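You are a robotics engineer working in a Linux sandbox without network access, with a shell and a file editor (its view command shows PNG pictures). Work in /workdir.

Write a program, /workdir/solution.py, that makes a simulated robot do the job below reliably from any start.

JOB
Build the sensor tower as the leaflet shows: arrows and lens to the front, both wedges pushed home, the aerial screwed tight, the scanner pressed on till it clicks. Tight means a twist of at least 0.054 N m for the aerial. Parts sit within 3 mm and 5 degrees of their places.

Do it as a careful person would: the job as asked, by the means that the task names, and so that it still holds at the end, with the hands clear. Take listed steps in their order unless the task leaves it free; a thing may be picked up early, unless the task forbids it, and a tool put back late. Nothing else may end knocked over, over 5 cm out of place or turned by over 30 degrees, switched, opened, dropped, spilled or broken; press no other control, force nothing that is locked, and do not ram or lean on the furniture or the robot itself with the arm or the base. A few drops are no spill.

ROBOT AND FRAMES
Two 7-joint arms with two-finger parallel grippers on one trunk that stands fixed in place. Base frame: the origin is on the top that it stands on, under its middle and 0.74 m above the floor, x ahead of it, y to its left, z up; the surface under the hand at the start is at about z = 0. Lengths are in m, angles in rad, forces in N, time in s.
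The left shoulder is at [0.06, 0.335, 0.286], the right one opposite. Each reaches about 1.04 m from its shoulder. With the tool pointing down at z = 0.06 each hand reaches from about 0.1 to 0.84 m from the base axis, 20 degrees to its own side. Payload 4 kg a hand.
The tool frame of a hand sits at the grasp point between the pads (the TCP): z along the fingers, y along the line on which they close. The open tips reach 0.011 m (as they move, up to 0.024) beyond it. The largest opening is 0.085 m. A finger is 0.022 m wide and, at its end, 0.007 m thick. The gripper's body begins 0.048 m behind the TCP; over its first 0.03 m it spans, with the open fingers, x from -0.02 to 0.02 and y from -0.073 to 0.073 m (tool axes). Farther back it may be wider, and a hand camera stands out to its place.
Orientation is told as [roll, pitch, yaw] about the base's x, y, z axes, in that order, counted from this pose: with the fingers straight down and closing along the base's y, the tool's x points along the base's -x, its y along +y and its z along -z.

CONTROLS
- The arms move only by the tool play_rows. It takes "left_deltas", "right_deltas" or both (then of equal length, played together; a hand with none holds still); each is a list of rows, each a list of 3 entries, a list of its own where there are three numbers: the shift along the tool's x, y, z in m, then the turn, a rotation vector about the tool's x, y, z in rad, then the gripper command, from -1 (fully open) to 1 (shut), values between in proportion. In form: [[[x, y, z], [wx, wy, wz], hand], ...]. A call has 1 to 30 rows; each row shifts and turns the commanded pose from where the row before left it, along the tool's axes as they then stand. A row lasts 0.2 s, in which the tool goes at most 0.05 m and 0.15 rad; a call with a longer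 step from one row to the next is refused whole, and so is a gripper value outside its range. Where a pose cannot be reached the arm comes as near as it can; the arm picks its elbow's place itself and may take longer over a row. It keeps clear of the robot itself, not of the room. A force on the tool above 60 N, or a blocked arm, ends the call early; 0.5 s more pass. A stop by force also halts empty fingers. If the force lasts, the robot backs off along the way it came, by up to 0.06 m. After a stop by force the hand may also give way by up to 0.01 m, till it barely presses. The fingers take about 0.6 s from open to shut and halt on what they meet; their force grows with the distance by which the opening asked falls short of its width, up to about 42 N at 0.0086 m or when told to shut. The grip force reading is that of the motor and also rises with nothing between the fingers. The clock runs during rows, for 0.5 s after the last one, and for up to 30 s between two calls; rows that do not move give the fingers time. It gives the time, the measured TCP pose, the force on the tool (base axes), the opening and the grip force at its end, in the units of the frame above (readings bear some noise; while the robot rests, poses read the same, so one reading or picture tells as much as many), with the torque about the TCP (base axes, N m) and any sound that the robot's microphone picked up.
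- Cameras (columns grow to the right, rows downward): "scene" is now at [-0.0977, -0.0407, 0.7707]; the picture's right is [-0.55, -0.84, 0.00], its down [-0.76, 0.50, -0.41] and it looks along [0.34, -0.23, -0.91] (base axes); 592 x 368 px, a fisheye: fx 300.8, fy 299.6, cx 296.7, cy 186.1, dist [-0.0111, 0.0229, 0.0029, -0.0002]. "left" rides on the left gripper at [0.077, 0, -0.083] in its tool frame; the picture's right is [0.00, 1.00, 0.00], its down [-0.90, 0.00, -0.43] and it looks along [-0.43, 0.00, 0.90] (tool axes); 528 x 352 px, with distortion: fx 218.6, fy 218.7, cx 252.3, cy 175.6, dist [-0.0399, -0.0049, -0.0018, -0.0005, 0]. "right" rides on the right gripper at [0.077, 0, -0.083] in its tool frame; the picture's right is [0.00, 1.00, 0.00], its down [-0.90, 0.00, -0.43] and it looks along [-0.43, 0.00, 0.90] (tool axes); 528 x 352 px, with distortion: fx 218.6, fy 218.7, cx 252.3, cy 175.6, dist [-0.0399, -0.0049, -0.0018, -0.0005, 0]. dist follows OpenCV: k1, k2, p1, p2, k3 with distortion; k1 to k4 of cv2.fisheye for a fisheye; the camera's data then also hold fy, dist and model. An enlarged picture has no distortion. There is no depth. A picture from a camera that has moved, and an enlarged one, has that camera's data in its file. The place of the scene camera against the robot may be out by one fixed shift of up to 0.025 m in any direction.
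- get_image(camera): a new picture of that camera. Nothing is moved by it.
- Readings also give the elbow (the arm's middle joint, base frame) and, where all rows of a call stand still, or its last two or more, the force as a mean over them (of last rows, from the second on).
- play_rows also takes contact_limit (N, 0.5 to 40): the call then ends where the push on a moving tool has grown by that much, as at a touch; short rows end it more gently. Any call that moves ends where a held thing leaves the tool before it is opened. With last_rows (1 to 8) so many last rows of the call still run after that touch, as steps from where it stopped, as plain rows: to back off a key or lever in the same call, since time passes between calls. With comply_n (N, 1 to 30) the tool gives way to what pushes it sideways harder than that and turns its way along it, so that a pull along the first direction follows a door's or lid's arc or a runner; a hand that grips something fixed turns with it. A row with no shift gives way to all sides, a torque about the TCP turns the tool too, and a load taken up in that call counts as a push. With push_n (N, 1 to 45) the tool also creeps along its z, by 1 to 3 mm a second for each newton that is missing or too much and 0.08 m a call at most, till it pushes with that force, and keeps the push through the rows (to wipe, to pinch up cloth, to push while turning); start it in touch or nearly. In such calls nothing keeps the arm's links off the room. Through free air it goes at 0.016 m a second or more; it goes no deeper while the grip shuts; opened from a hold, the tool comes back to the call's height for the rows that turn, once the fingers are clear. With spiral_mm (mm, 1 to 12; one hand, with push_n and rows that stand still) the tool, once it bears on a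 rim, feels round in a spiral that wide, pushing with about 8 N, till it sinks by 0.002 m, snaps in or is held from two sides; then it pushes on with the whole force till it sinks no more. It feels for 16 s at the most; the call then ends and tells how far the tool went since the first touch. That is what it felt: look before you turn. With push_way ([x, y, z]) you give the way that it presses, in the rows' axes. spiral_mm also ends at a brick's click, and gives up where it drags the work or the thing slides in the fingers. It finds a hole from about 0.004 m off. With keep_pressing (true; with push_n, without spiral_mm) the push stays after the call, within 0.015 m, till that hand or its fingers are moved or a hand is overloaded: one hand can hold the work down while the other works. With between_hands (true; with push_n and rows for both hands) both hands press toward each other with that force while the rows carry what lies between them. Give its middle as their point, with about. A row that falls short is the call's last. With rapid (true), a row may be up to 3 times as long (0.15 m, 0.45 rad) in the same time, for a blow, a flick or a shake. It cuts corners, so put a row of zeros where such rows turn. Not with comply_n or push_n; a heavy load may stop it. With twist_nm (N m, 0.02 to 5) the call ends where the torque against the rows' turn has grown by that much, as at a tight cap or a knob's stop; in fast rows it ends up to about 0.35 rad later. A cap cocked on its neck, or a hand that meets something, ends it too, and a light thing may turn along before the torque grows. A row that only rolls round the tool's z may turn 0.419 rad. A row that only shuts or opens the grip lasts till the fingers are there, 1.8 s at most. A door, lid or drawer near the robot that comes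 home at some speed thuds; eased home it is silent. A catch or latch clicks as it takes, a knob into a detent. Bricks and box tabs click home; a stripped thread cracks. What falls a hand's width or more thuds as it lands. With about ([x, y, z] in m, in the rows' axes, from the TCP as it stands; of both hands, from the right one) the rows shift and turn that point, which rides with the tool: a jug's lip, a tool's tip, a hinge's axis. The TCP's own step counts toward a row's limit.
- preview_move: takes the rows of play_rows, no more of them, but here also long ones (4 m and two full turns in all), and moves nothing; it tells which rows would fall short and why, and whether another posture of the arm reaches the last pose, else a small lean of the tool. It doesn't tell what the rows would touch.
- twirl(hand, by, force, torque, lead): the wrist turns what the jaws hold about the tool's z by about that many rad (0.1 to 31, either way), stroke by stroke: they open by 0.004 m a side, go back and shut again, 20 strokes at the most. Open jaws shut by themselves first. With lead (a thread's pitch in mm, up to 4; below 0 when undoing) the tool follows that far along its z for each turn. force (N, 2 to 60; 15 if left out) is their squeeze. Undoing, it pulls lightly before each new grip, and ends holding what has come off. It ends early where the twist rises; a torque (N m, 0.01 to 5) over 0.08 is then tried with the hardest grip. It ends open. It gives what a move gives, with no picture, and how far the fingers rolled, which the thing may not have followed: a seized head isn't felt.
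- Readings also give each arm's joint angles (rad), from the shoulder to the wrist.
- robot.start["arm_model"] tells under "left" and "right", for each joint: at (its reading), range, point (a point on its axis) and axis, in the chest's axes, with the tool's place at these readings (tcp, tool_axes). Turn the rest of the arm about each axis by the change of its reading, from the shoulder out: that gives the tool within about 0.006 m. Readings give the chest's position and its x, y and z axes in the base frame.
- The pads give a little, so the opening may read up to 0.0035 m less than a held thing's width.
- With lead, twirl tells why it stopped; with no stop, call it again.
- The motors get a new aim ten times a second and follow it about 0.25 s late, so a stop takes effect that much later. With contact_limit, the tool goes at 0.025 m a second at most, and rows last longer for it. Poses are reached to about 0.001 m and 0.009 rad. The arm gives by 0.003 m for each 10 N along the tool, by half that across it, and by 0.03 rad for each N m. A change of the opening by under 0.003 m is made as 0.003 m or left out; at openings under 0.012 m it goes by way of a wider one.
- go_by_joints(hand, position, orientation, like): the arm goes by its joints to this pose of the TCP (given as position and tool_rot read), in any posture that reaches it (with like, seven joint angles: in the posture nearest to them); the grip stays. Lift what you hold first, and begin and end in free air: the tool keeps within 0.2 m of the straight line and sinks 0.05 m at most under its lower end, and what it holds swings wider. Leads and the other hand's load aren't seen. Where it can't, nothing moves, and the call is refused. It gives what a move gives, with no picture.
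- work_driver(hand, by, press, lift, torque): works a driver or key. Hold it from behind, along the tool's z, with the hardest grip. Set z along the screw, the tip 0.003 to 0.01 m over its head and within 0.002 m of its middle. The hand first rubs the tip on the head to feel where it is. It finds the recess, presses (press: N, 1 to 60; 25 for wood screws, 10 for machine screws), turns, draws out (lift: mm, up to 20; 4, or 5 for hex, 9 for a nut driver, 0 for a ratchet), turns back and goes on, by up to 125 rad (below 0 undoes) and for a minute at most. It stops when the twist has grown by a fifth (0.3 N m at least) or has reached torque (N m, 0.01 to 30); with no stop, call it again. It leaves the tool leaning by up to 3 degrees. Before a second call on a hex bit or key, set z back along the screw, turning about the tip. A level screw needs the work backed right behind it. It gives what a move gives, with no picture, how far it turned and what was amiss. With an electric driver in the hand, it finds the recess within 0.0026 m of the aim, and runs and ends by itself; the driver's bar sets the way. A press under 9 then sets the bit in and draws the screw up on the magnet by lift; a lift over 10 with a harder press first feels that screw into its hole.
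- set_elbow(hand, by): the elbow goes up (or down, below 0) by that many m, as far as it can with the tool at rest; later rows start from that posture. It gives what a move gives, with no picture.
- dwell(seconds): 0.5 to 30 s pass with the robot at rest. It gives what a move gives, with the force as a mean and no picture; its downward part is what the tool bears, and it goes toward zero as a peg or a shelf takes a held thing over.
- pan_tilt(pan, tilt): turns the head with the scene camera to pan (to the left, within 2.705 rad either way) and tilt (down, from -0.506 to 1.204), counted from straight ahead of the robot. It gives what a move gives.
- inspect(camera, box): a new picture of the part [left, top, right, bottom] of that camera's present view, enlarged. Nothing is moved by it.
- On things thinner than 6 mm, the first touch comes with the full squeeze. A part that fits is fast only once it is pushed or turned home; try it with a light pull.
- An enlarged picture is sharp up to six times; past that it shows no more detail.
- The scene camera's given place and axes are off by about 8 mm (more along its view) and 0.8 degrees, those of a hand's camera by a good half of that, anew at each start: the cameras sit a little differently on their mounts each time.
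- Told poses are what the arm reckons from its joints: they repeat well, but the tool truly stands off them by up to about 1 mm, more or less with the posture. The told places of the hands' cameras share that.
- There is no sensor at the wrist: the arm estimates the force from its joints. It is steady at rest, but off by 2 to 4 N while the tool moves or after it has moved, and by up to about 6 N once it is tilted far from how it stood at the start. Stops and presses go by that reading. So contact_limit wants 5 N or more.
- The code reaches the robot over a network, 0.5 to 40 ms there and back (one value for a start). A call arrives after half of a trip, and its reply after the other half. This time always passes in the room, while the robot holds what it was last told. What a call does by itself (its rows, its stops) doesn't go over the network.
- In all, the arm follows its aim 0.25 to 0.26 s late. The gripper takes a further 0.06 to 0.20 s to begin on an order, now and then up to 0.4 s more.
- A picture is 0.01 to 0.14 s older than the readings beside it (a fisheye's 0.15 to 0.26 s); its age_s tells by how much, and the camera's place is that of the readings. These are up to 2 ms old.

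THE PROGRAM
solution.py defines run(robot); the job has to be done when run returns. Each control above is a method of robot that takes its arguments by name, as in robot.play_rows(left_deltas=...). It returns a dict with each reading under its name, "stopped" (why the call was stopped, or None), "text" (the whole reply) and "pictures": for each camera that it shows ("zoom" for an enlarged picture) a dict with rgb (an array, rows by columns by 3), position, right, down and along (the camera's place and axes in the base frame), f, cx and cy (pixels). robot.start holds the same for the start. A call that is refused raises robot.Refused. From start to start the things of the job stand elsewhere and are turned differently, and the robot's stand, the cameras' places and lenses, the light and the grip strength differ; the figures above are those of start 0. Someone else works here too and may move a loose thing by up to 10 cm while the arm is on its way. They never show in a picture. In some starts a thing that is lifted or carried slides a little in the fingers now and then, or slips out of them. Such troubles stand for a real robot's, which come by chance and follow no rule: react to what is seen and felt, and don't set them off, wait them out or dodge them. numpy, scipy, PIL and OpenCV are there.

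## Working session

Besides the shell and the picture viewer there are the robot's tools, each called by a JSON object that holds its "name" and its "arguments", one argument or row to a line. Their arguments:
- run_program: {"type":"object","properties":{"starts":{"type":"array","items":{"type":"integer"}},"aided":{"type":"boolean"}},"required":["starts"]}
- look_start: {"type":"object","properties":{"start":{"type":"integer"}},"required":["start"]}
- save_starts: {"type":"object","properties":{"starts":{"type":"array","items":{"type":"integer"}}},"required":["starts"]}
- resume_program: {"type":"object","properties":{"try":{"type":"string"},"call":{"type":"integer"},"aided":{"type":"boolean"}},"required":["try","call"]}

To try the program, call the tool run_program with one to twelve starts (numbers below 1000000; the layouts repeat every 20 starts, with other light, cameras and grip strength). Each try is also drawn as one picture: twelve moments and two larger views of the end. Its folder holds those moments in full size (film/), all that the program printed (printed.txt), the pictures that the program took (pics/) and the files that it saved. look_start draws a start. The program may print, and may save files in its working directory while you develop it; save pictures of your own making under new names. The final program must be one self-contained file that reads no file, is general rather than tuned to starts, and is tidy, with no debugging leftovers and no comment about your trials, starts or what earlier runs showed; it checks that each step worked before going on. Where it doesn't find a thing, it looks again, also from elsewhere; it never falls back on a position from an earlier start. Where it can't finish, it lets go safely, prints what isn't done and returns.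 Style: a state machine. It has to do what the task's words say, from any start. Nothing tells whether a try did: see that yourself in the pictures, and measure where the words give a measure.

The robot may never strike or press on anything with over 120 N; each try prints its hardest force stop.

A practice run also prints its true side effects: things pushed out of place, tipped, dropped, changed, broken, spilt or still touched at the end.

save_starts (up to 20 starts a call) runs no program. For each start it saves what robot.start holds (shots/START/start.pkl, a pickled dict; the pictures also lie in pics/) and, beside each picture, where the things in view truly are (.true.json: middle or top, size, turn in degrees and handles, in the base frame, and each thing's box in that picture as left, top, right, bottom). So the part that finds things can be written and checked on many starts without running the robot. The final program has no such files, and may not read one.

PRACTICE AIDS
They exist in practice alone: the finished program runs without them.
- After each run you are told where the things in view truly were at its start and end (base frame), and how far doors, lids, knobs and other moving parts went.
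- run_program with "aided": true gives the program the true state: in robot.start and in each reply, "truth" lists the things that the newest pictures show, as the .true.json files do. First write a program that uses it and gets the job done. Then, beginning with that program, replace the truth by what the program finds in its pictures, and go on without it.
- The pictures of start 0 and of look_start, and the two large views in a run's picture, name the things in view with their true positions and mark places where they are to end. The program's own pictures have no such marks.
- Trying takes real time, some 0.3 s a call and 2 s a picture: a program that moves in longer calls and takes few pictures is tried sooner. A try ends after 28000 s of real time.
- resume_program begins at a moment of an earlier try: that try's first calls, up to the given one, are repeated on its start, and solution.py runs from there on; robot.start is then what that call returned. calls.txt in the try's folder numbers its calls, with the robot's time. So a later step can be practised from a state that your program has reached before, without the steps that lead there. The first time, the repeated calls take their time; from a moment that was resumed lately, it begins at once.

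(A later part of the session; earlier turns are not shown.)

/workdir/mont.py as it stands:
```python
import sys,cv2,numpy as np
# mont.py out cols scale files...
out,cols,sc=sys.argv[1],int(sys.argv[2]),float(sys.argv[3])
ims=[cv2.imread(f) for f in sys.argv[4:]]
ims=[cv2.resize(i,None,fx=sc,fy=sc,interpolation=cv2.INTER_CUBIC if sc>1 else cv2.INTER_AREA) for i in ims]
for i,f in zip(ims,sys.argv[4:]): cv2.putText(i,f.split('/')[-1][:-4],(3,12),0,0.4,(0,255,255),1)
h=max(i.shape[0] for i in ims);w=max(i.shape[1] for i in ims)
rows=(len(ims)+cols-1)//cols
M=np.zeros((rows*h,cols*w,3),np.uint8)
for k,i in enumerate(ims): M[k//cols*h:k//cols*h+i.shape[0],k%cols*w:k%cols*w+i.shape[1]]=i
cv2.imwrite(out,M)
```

```bash
cd /workdir; cut -c1-230 runs/005_start1/printed.txt | head -60; python3 mont.py m.png 3 1.2 $(ls runs/005_start1/pics/*.png | grep -v 000_ | head -12);  python3 mont.py m2.png 3 1.2 $(ls runs/005_start1/pics/*.png | grep -v 000_ | tail -n +13 | head -15)
```

```text
move right t=1.6 to [ 0.35 -0.2   0.3 ] err [-0.4  0.   0. ] rot [ 0.23 -0.29 -0.11] F [-0.8, -1.2, -0.3] M [0.57, 0.01, 0.06] gap 0.0853 gf 0.1 q [0.028, 0.056, -0.408, 1.833, 0.021, 1.253, 2.698]
move right t=6.9 to [ 0.25   -0.0285  0.2452] err [ 10.9 -17.8   7.3] rot [-5.34  5.28 -8.37] F [0.0, -2.8, -1.2] M [0.64, 0.09, 0.14] gap 0.0853 gf 0.0 q [-0.92, 0.771, -1.754, 2.529, 1.1, 0.091, 2.852]
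move left t=9.6 to [0.28 0.28 0.26] err [ 0.2  0.2 -0.1] rot [-0.12 -0.11  0.29] F [0.2, 0.0, -1.0] M [-0.01, -0.18, 0.01] gap 0.0345 gf 0.1 q [-1.674, 0.265, -2.089, 2.128, 0.251, 1.159, 1.103]
move left t=10.8 to [0.269 0.354 0.198] err [-0.7 -0.7 -0.2] rot [-0.38  0.31 -0.29] F [-1.1, -0.4, 0.1] M [0.14, -0.34, 0.06] gap 0.0345 gf 0.1 q [-1.688, 0.321, -1.815, 2.304, 0.374, 0.958, 1.283]
move left t=12.2 to [0.269 0.354 0.118] err [0.8 0.8 0.1] rot [ 0.4  -0.03  0.23] F [0.3, 0.5, -0.4] M [-0.24, -0.24, 0.02] gap 0.0345 gf 0.1 q [-1.066, 0.347, -1.164, 2.47, 0.59, 0.613, 1.061]
grip left 1 0.0128 31.2 [-0.1, 0.5, -0.8] 13.3
move left t=15.1 to [0.269 0.354 0.178] err [0.  0.2 0.8] rot [-0.13 -0.28 -0.29] F [-0.5, -0.2, -1.8] M [-0.06, -0.11, -0.01] gap 0.0128 gf 30.6 q [-1.63, 0.251, -1.684, 2.353, 0.335, 0.841, 1.361]
move left t=16.3 to [0.28 0.28 0.27] err [ 0.5  0.3 -0.7] rot [0.13 0.22 0.  ] F [1.2, -0.1, -2.3] M [-0.12, -0.09, -0.03] gap 0.0128 gf 30.4 q [-1.682, 0.269, -2.108, 2.1, 0.248, 1.199, 1.105]
move left t=19.0 to [0.25  0.1   0.245] err [ 0.5  0.1 -0.4] rot [ 0.   -0.17  0.11] F [0.2, 0.7, -1.7] M [-0.16, -0.06, 0.0] gap 0.0128 gf 31.4 q [-1.323, -0.141, -2.023, 1.998, -0.141, 1.082, 2.503]
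wall_side 2.33 times; it has an f, cx and cy of its own (354, 528, 3) 508.4 204.9 161.1
wall_side 4.39 times; it has an f, cx and cy of its own (354, 528, 3) 959.4 34.8 272.4
wall_side 4.37 times; it has an f, cx and cy of its own (354, 528, 3) 955.0 8.5 50.7
wall_side 4.42 times; it has an f, cx and cy of its own (354, 528, 3) 965.5 291.8 241.5
wall_side 4.40 times; it has an f, cx and cy of its own (354, 528, 3) 960.9 274.0 24.6
move left t=22.0 to [0.28 0.28 0.27] err [-0.5 -0.3  0.1] rot [ 0.25  0.27 -0.11] F [0.6, -1.0, -1.6] M [0.02, -0.24, -0.15] gap 0.0128 gf 30.7 q [-1.665, 0.278, -2.107, 2.096, 0.257, 1.208, 1.089]
move left t=23.4 to [0.269 0.354 0.158] err [ 1.1 -0.7  0.1] rot [-0.3  -0.15  0.12] F [0.2, 0.3, -2.1] M [-0.33, -0.11, -0.2] gap 0.0128 gf 30.3 q [-1.412, 0.316, -1.517, 2.391, 0.447, 0.782, 1.21]
STOP stopped in row 5 (left hand): the force on the tool changed by as much as was asked; the commanded pose now lies on the row's line, as far along as the tool got
move left t=25.6 to [0.269 0.354 0.118] err [0.1 0.1 5.9] rot [-0.18 -0.05  0.12] F [0.4, 0.3, 0.6] M [-0.09, -0.1, 0.08] gap 0.0128 gf 31.2 q [-1.148, 0.36, -1.251, 2.461, 0.583, 0.646, 1.07]
grip left 0.2 0.0339 0.1 [0.4, 0.1, -0.3] 26.6
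move left t=27.8 to [0.269 0.354 0.218] err [-0.3 -0.6 -0.2] rot [ 0.4  -0.03  0.12] F [0.0, -0.7, -1.6] M [-0.07, -0.26, -0.04] gap 0.0345 gf 0.1 q [-1.78, 0.34, -1.948, 2.262, 0.374, 1.044, 1.255]
move left t=29.1 to [0.28 0.28 0.26] err [-0.2  0.   0.9] rot [-0.11  0.01  0.  ] F [0.5, 1.2, -0.5] M [-0.37, 0.02, 0.02] gap 0.0345 gf 0.1 q [-1.719, 0.251, -2.115, 2.126, 0.234, 1.159, 1.136]
move left t=30.5 to [0.219 0.358 0.152] err [-0.1 -0.5 -0.8] rot [-0.39  0.14  0.  ] F [0.4, -1.7, -0.1] M [0.2, -0.11, 0.14] gap 0.0345 gf 0.1 q [-1.768, 0.325, -1.822, 2.52, 0.457, 0.759, 1.23]
move left t=31.4 to [0.219 0.358 0.072] err [ 1.5  0.4 72.6] rot [-0.16  0.24 -0.17] F [0.4, -1.5, -0.6] M [0.04, -0.11, -0.04] gap 0.0345 gf 0.0 q [-1.688, 0.318, -1.735, 2.531, 0.476, 0.726, 1.218]
grip left 1 0.0 23.5 [0.0, -1.6, -0.7] 32.4
move left t=33.2 to [0.219 0.358 0.132] err [ 1.4  0.7 11.3] rot [-0.09  0.29 -0.29] F [-0.1, -1.0, -0.6] M [-0.04, -0.22, 0.12] gap 0.0 gf 22.9 q [-1.682, 0.3, -1.716, 2.532, 0.461, 0.712, 1.246]
move left t=34.7 to [0.28 0.28 0.27] err [ 0.4 -0.4  0.2] rot [-0.11  0.01  0.29] F [-1.6, 0.6, -0.9] M [-0.13, -0.23, 0.09] gap 0.0 gf 23.0 q [-1.731, 0.262, -2.14, 2.1, 0.236, 1.194, 1.122]
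move left t=37.5 to [0.25  0.1   0.225] err [ 0.  -0.1 -0.4] rot [ 0.4  -0.   -0.17] F [-0.9, -0.3, -1.0] M [-0.04, -0.08, 0.07] gap 0.0 gf 22.8 q [-1.41, -0.178, -2.094, 2.037, -0.175, 1.028, 2.546]
rear_side 2.33 times; it has an f, cx and cy of its own (354, 528, 3) 508.4 204.9 161.1
rear_side 4.38 times; it has an f, cx and cy of its own (354, 528, 3) 958.0 22.0 165.8
rear_side 4.42 times; it has an f, cx and cy of its own (354, 528, 3) 965.5 282.9 135.0
move left t=40.4 to [0.28 0.28 0.27] err [-0.4  1.  -0.3] rot [-0.39  0.2   0.11] F [1.0, -0.4, -0.5] M [-0.06, -0.14, -0.09] gap 0.0 gf 23.4 q [-1.698, 0.279, -2.119, 2.101, 0.248, 1.199, 1.108]
move left t=42.0 to [0.219 0.358 0.112] err [ 11.2 -12.2  25.7] rot [-0.23  0.02  0.  ] F [-0.3, -0.4, -0.8] M [-0.1, -0.2, 0.06] gap 0.0 gf 23.5 q [-1.499, 0.264, -1.576, 2.531, 0.433, 0.66, 1.213]
move left t=42.7 to [0.219 0.358 0.072] err [ 11.2 -11.9  64. ] rot [-0.11  0.01  0.  ] F [-0.1, -0.2, -0.8] M [-0.09, -0.13, 0.15] gap 0.0 gf 23.0 q [-1.47, 0.278, -1.56, 2.534, 0.461, 0.658, 1.176]
grip left 0.2 0.0339 0.0 [-0.1, -0.2, -0.9] 43.9
move left t=44.9 to [0.219 0.358 0.172] err [0.9 0.4 0.2] rot [0.13 0.16 0.12] F [-0.9, -0.4, -1.2] M [-0.02, -0.18, -0.05] gap 0.0339 gf 0.1 q [-1.808, 0.417, -1.977, 2.47, 0.492, 0.911, 1.119]
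move left t=46.3 to [0.28 0.28 0.26] err [-0.6 -0.9  0.1] rot [ 0.    0.   -0.51] F [-1.8, -0.5, -0.9] M [-0.1, -0.24, -0.15] gap 0.0339 gf 0.1 q [-1.669, 0.265, -2.091, 2.126, 0.251, 1.161, 1.108]
move left t=48.7 to [0.1669 0.3311 0.152 ] err [ 22.3 -10.4  22. ] rot [-0.11  0.12  0.12] F [0.1, -0.6, -0.8] M [0.05, -0.09, 0.13] gap 0.0339 gf 0.0 q [-1.531, 0.581, -2.166, 2.531, 0.555, 1.038, 0.613]
move left t=49.4 to [0.1669 0.3311 0.072 ] err [ 23.1 -10.4 100.9] rot [-0.11  0.12  0.12] F [-0.5, -0.6, -0.7] M [-0.03, -0.28, 0.06] gap 0.0339 gf 0.1 q [-1.485, 0.606, -2.154, 2.532, 0.574, 1.052, 0.567]
grip left 1 0.0 24.8 [-0.3, -0.5, -0.7] 50.6
move left t=51.4 to [0.1669 0.3311 0.132 ] err [ 23.1 -10.4  40.8] rot [-0.11  0.12  0.12] F [-0.2, -0.4, -0.6] M [-0.06, -0.25, 0.06] gap 0.0 gf 25.3 q [-1.485, 0.604, -2.154, 2.532, 0.574, 1.052, 0.567]
move left t=52.7 to [0.28 0.28 0.27] err [ 0.2 -0.5 -0.4] rot [-0.1   0.24  0.12] F [-1.3, 0.4, -0.4] M [-0.21, -0.21, -0.08] gap 0.0 gf 24.8 q [-1.293, 0.504, -2.025, 2.098, 0.463, 1.312, 0.728]
move left t=55.5 to [0.25  0.1   0.225] err [-0.1  1.  -2. ] rot [ 0.4   0.11 -0.  ] F [-0.9, 0.7, -0.7] M [-0.09, -0.23, -0.03] gap 0.0 gf 24.8 q [-0.216, 0.648, -1.667, 2.037, 0.679, 1.264, 1.424]
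front_side 2.33 times; it has an f, cx and cy of its own (354, 528, 3) 508.4 204.9 161.1
front_side 4.38 times; it has an f, cx and cy of its own (354, 528, 3) 958.0 22.0 165.8
front_side 4.42 times; it has an f, cx and cy of its own (354, 528, 3) 965.5 282.9 135.0
move left t=58.4 to [0.28 0.28 0.27] err [-0.1  0.5 -0.3] rot [-0.17  0.01 -0.11] F [-1.1, -0.4, -0.9] M [0.02, -0.36, -0.09] gap 0.0 gf 24.9 q [-1.304, 0.506, -2.033, 2.1, 0.463, 1.311, 0.731]
move left t=59.9 to [0.1669 0.3311 0.112 ] err [ 36.6 -16.4  50.7] rot [-0.17  0.01  0.  ] F [-0.2, -0.2, -0.2] M [0.07, -0.1, 0.03] gap 0.0 gf 25.8 q [-1.438, 0.532, -2.023, 2.531, 0.592, 0.951, 0.623]
move left t=60.7 to [0.1669 0.3311 0.072 ] err [ 36.9 -16.5  90.9] rot [-0.17  0.01 -0.11] F [-0.2, -0.2, -0.1] M [0.08, -0.09, 0.02] gap 0.0 gf 24.9 q [-1.438, 0.534, -2.023, 2.531, 0.592, 0.951, 0.623]
grip left 0.2 0.0339 0.0 [-0.2, 0.1, 0.0] 61.8
move left t=62.5 to [0.1669 0.3311 0.172 ] err [ 34.2 -15.1  -8.1] rot [-0.17  0.01  0.  ] F [0.5, -0.2, -0.3] M [0.12, -0.11, 0.05] gap 0.0339 gf 0.1 q [-1.456, 0.543, -2.046, 2.534, 0.59, 0.963, 0.62]
move left t=63.9 to [0.28 0.28 0.26] err [-0.2 -0.3 -0.1] rot [ 0.15  0.51 -0.11] F [-0.3, 0.0, -1.3] M [-0.18, -0.09, -0.06] gap 0.0339 gf 0.1 q [-1.3, 0.476, -1.99, 2.119, 0.45, 1.269, 0.761]
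move left t=65.0 to [0.287 0.261 0.16 ] err [ 0.6 -0.1 -0.3] rot [ 0.02  0.23 -0.11] F [0.6, 0.2, -0.1] M [-0.13, 0.01, 0.06] gap 0.0339 gf 0.0 q [-0.866, 0.433, -1.471, 2.32, 0.576, 0.866, 0.648]
move left t=66.4 to [0.287 0.261 0.08 ] err [ 0.8 -0.2  0.4] rot [-0.13 -0.28  0.  ] F [0.2, -0.4, 0.1] M [0.04, -0.18, -0.09] gap 0.0339 gf 0.0 q [-0.469, 0.536, -1.016, 2.457, 0.923, 0.578, 0.332]
grip left 1 0.0087 30.9 [0.4, -0.3, -0.3] 67.6
move left t=69.3 to [0.287 0.261 0.14 ] err [ 0.2  0.  -0.4] rot [-0.04 -0.51  0.  ] F [-0.6, -0.3, -1.0] M [-0.08, -0.13, -0.13] gap 0.0087 gf 30.7 q [-0.764, 0.426, -1.342, 2.367, 0.625, 0.768, 0.607]
move left t=70.7 to [0.28 0.28 0.27] err [ 0.1 -0.2  0. ] rot [-0.04  0.29  0.  ] F [0.0, -1.0, -0.2] M [-0.05, -0.12, -0.04] gap 0.0087 gf 30.6 q [-1.36, 0.452, -2.023, 2.096, 0.419, 1.285, 0.808]
move left t=73.4 to [0.25  0.1   0.225] err [ 0.2  0.2 -0.3] rot [ 0.17 -0.06 -0.4 ] F [0.0, 1.1, -0.9] M [-0.24, -0.02, -0.06] gap 0.0087 gf 31.1 q [-0.234, 0.572, -1.613, 2.035, 0.62, 1.21, 1.513]
aerial_side 2.33 times; it has an f, cx and cy of its own (354, 528, 3) 508.4 204.9 161.1
aerial_side 7.07 times; it has an f, cx and cy of its own (354, 528, 3) 1545.6 109.8 309.0
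STOP stopped in row 7 (left hand): the arm was blocked (upper arm on something outside); the commanded pose is now the measured one
```

View /workdir/m.png

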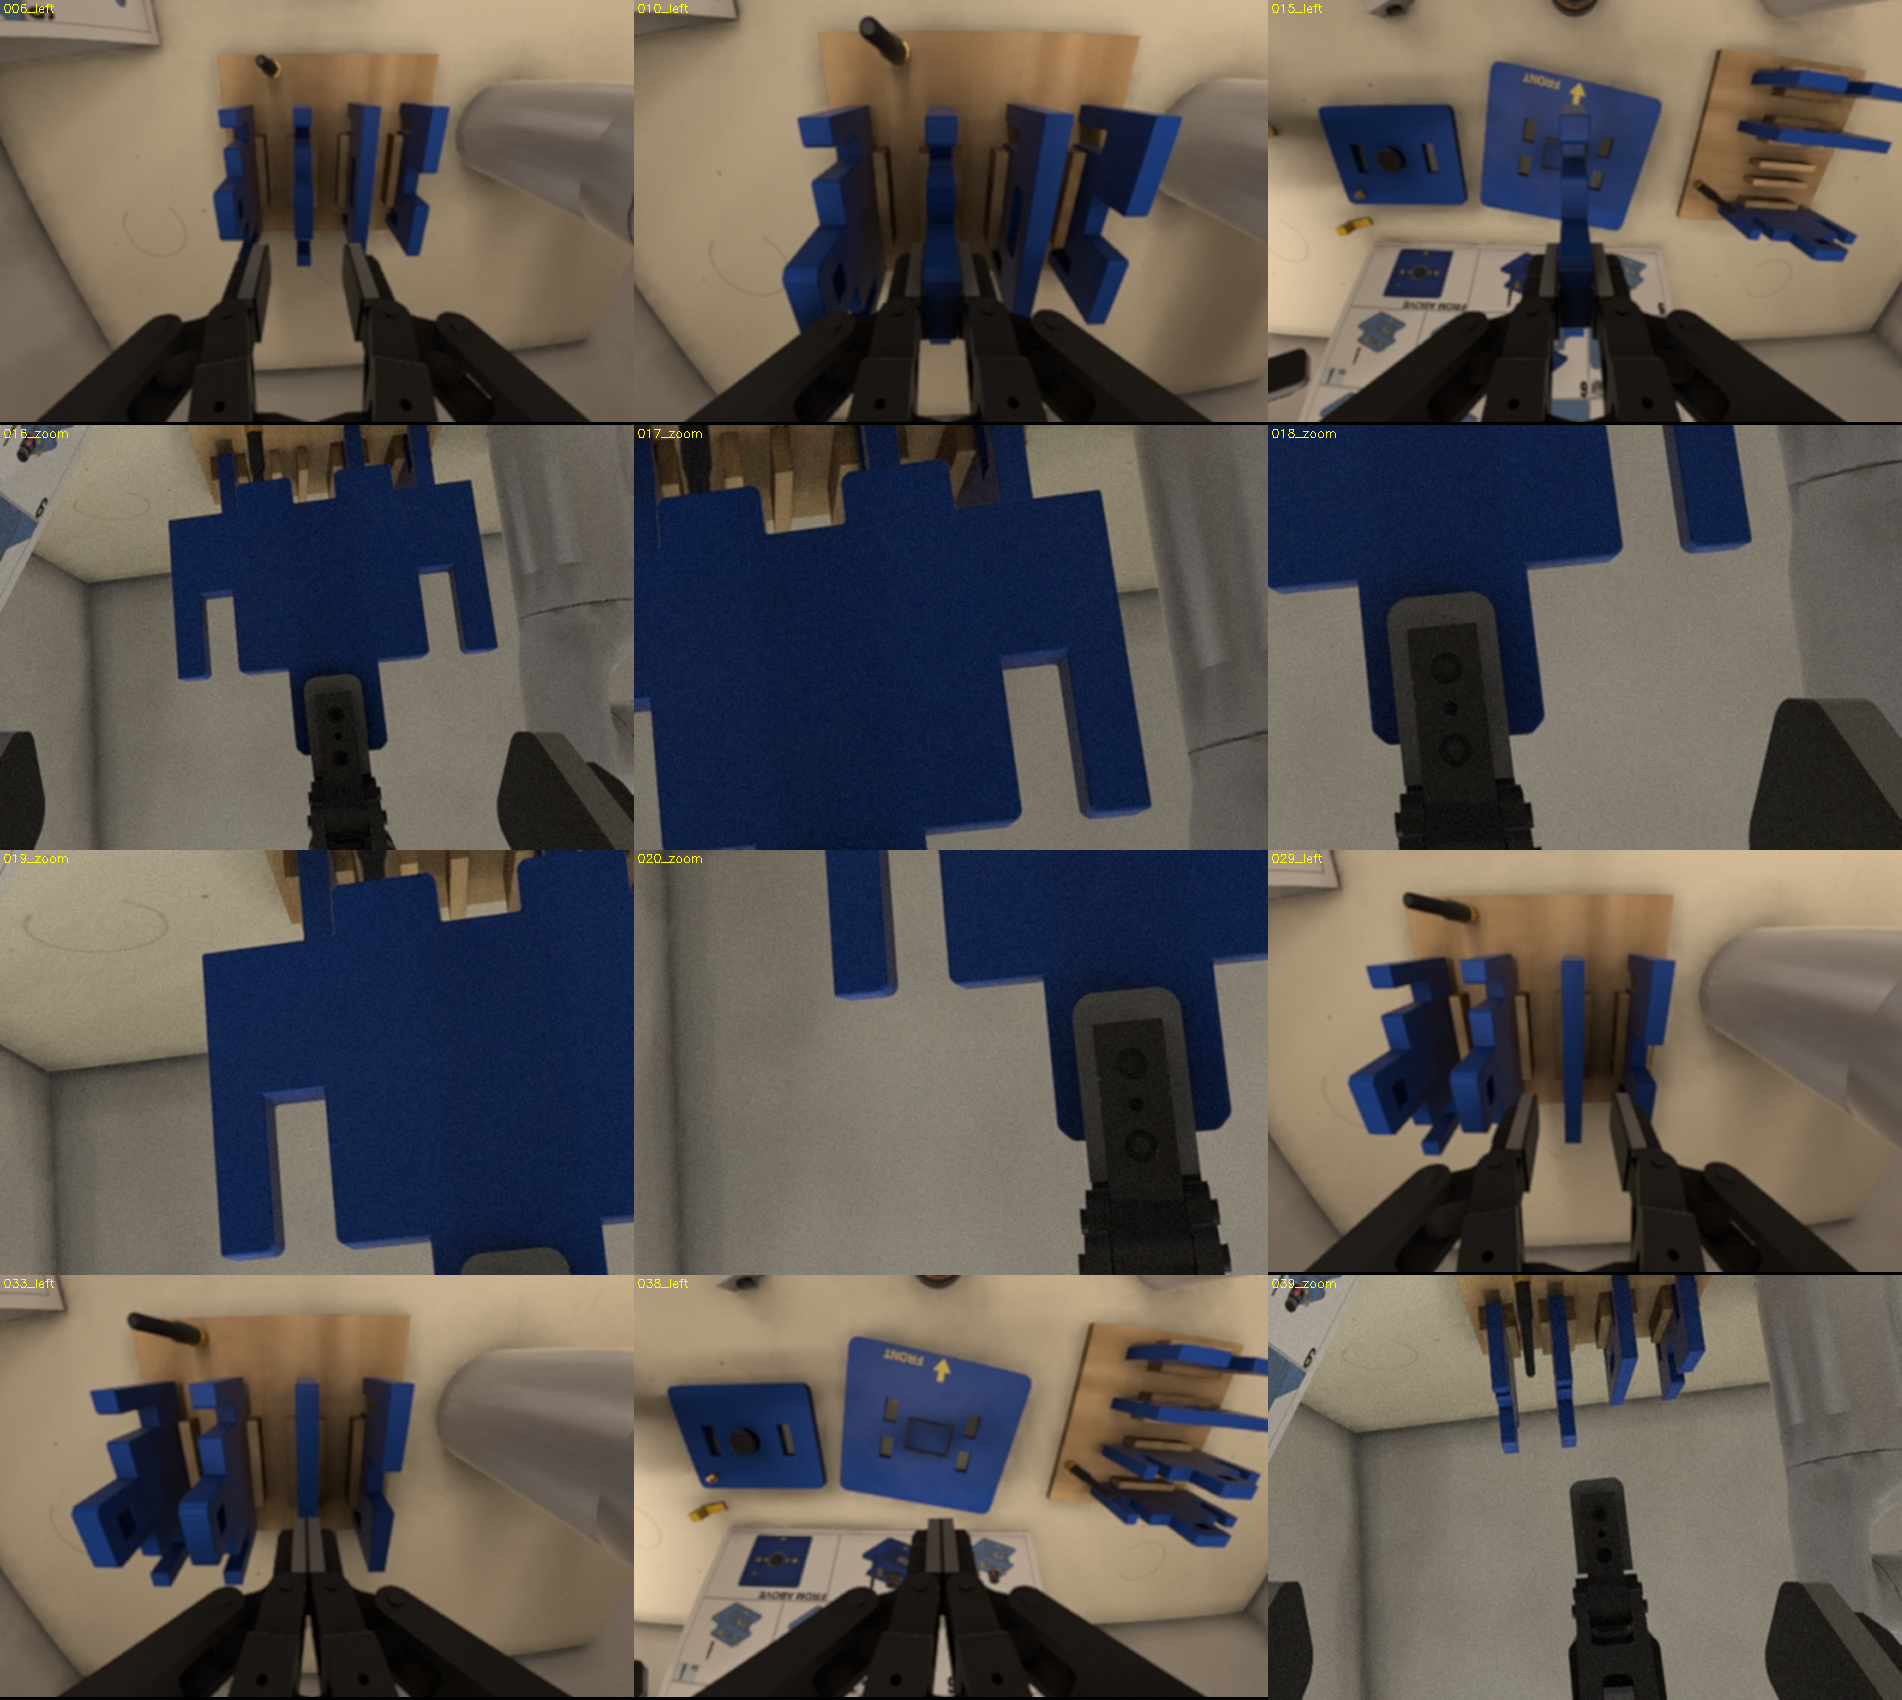

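View /workdir/m2.png

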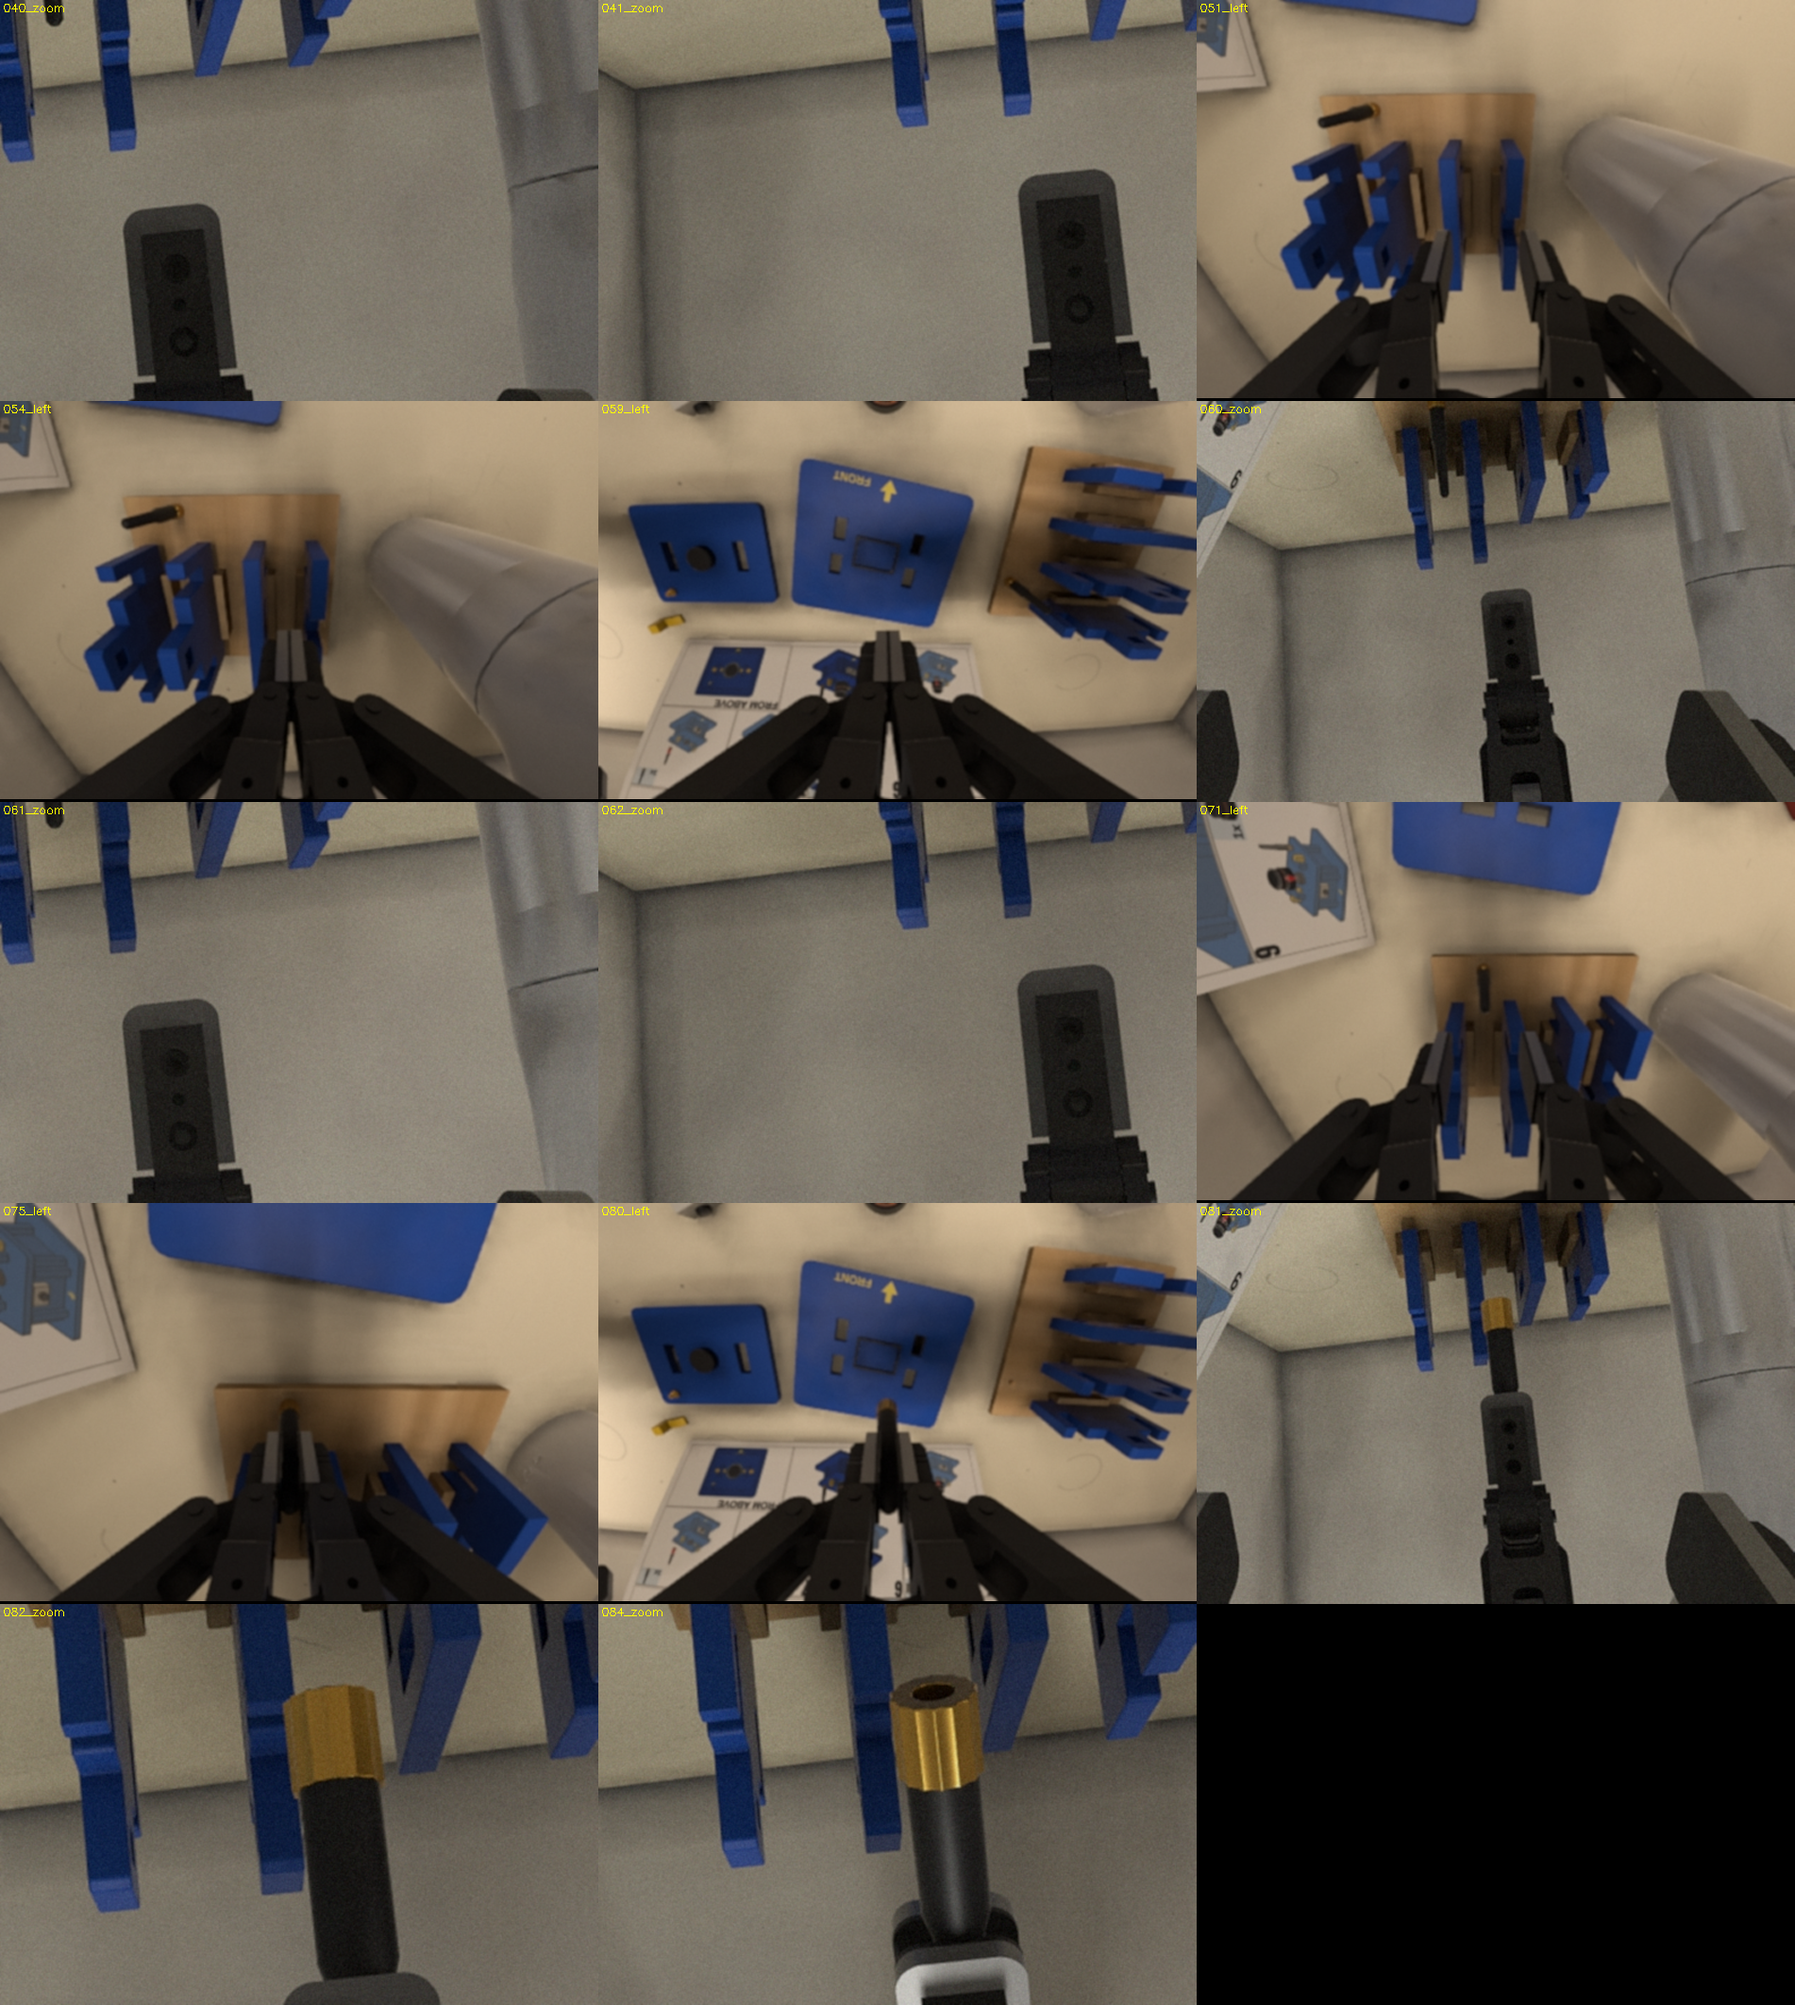

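```bash
cd /workdir; python3 mont.py m.png 3 1.1 $(for i in 0 1 2 3 4 5 6 7 8 9 10 11; do echo shots/$i/pics/000_scene.png; done);  python3 mont.py m2.png 3 1.1 $(for i in 12 13 14 15 16 17 18 19; do echo shots/$i/pics/000_scene.png; done)
```

```text
(no output)
```

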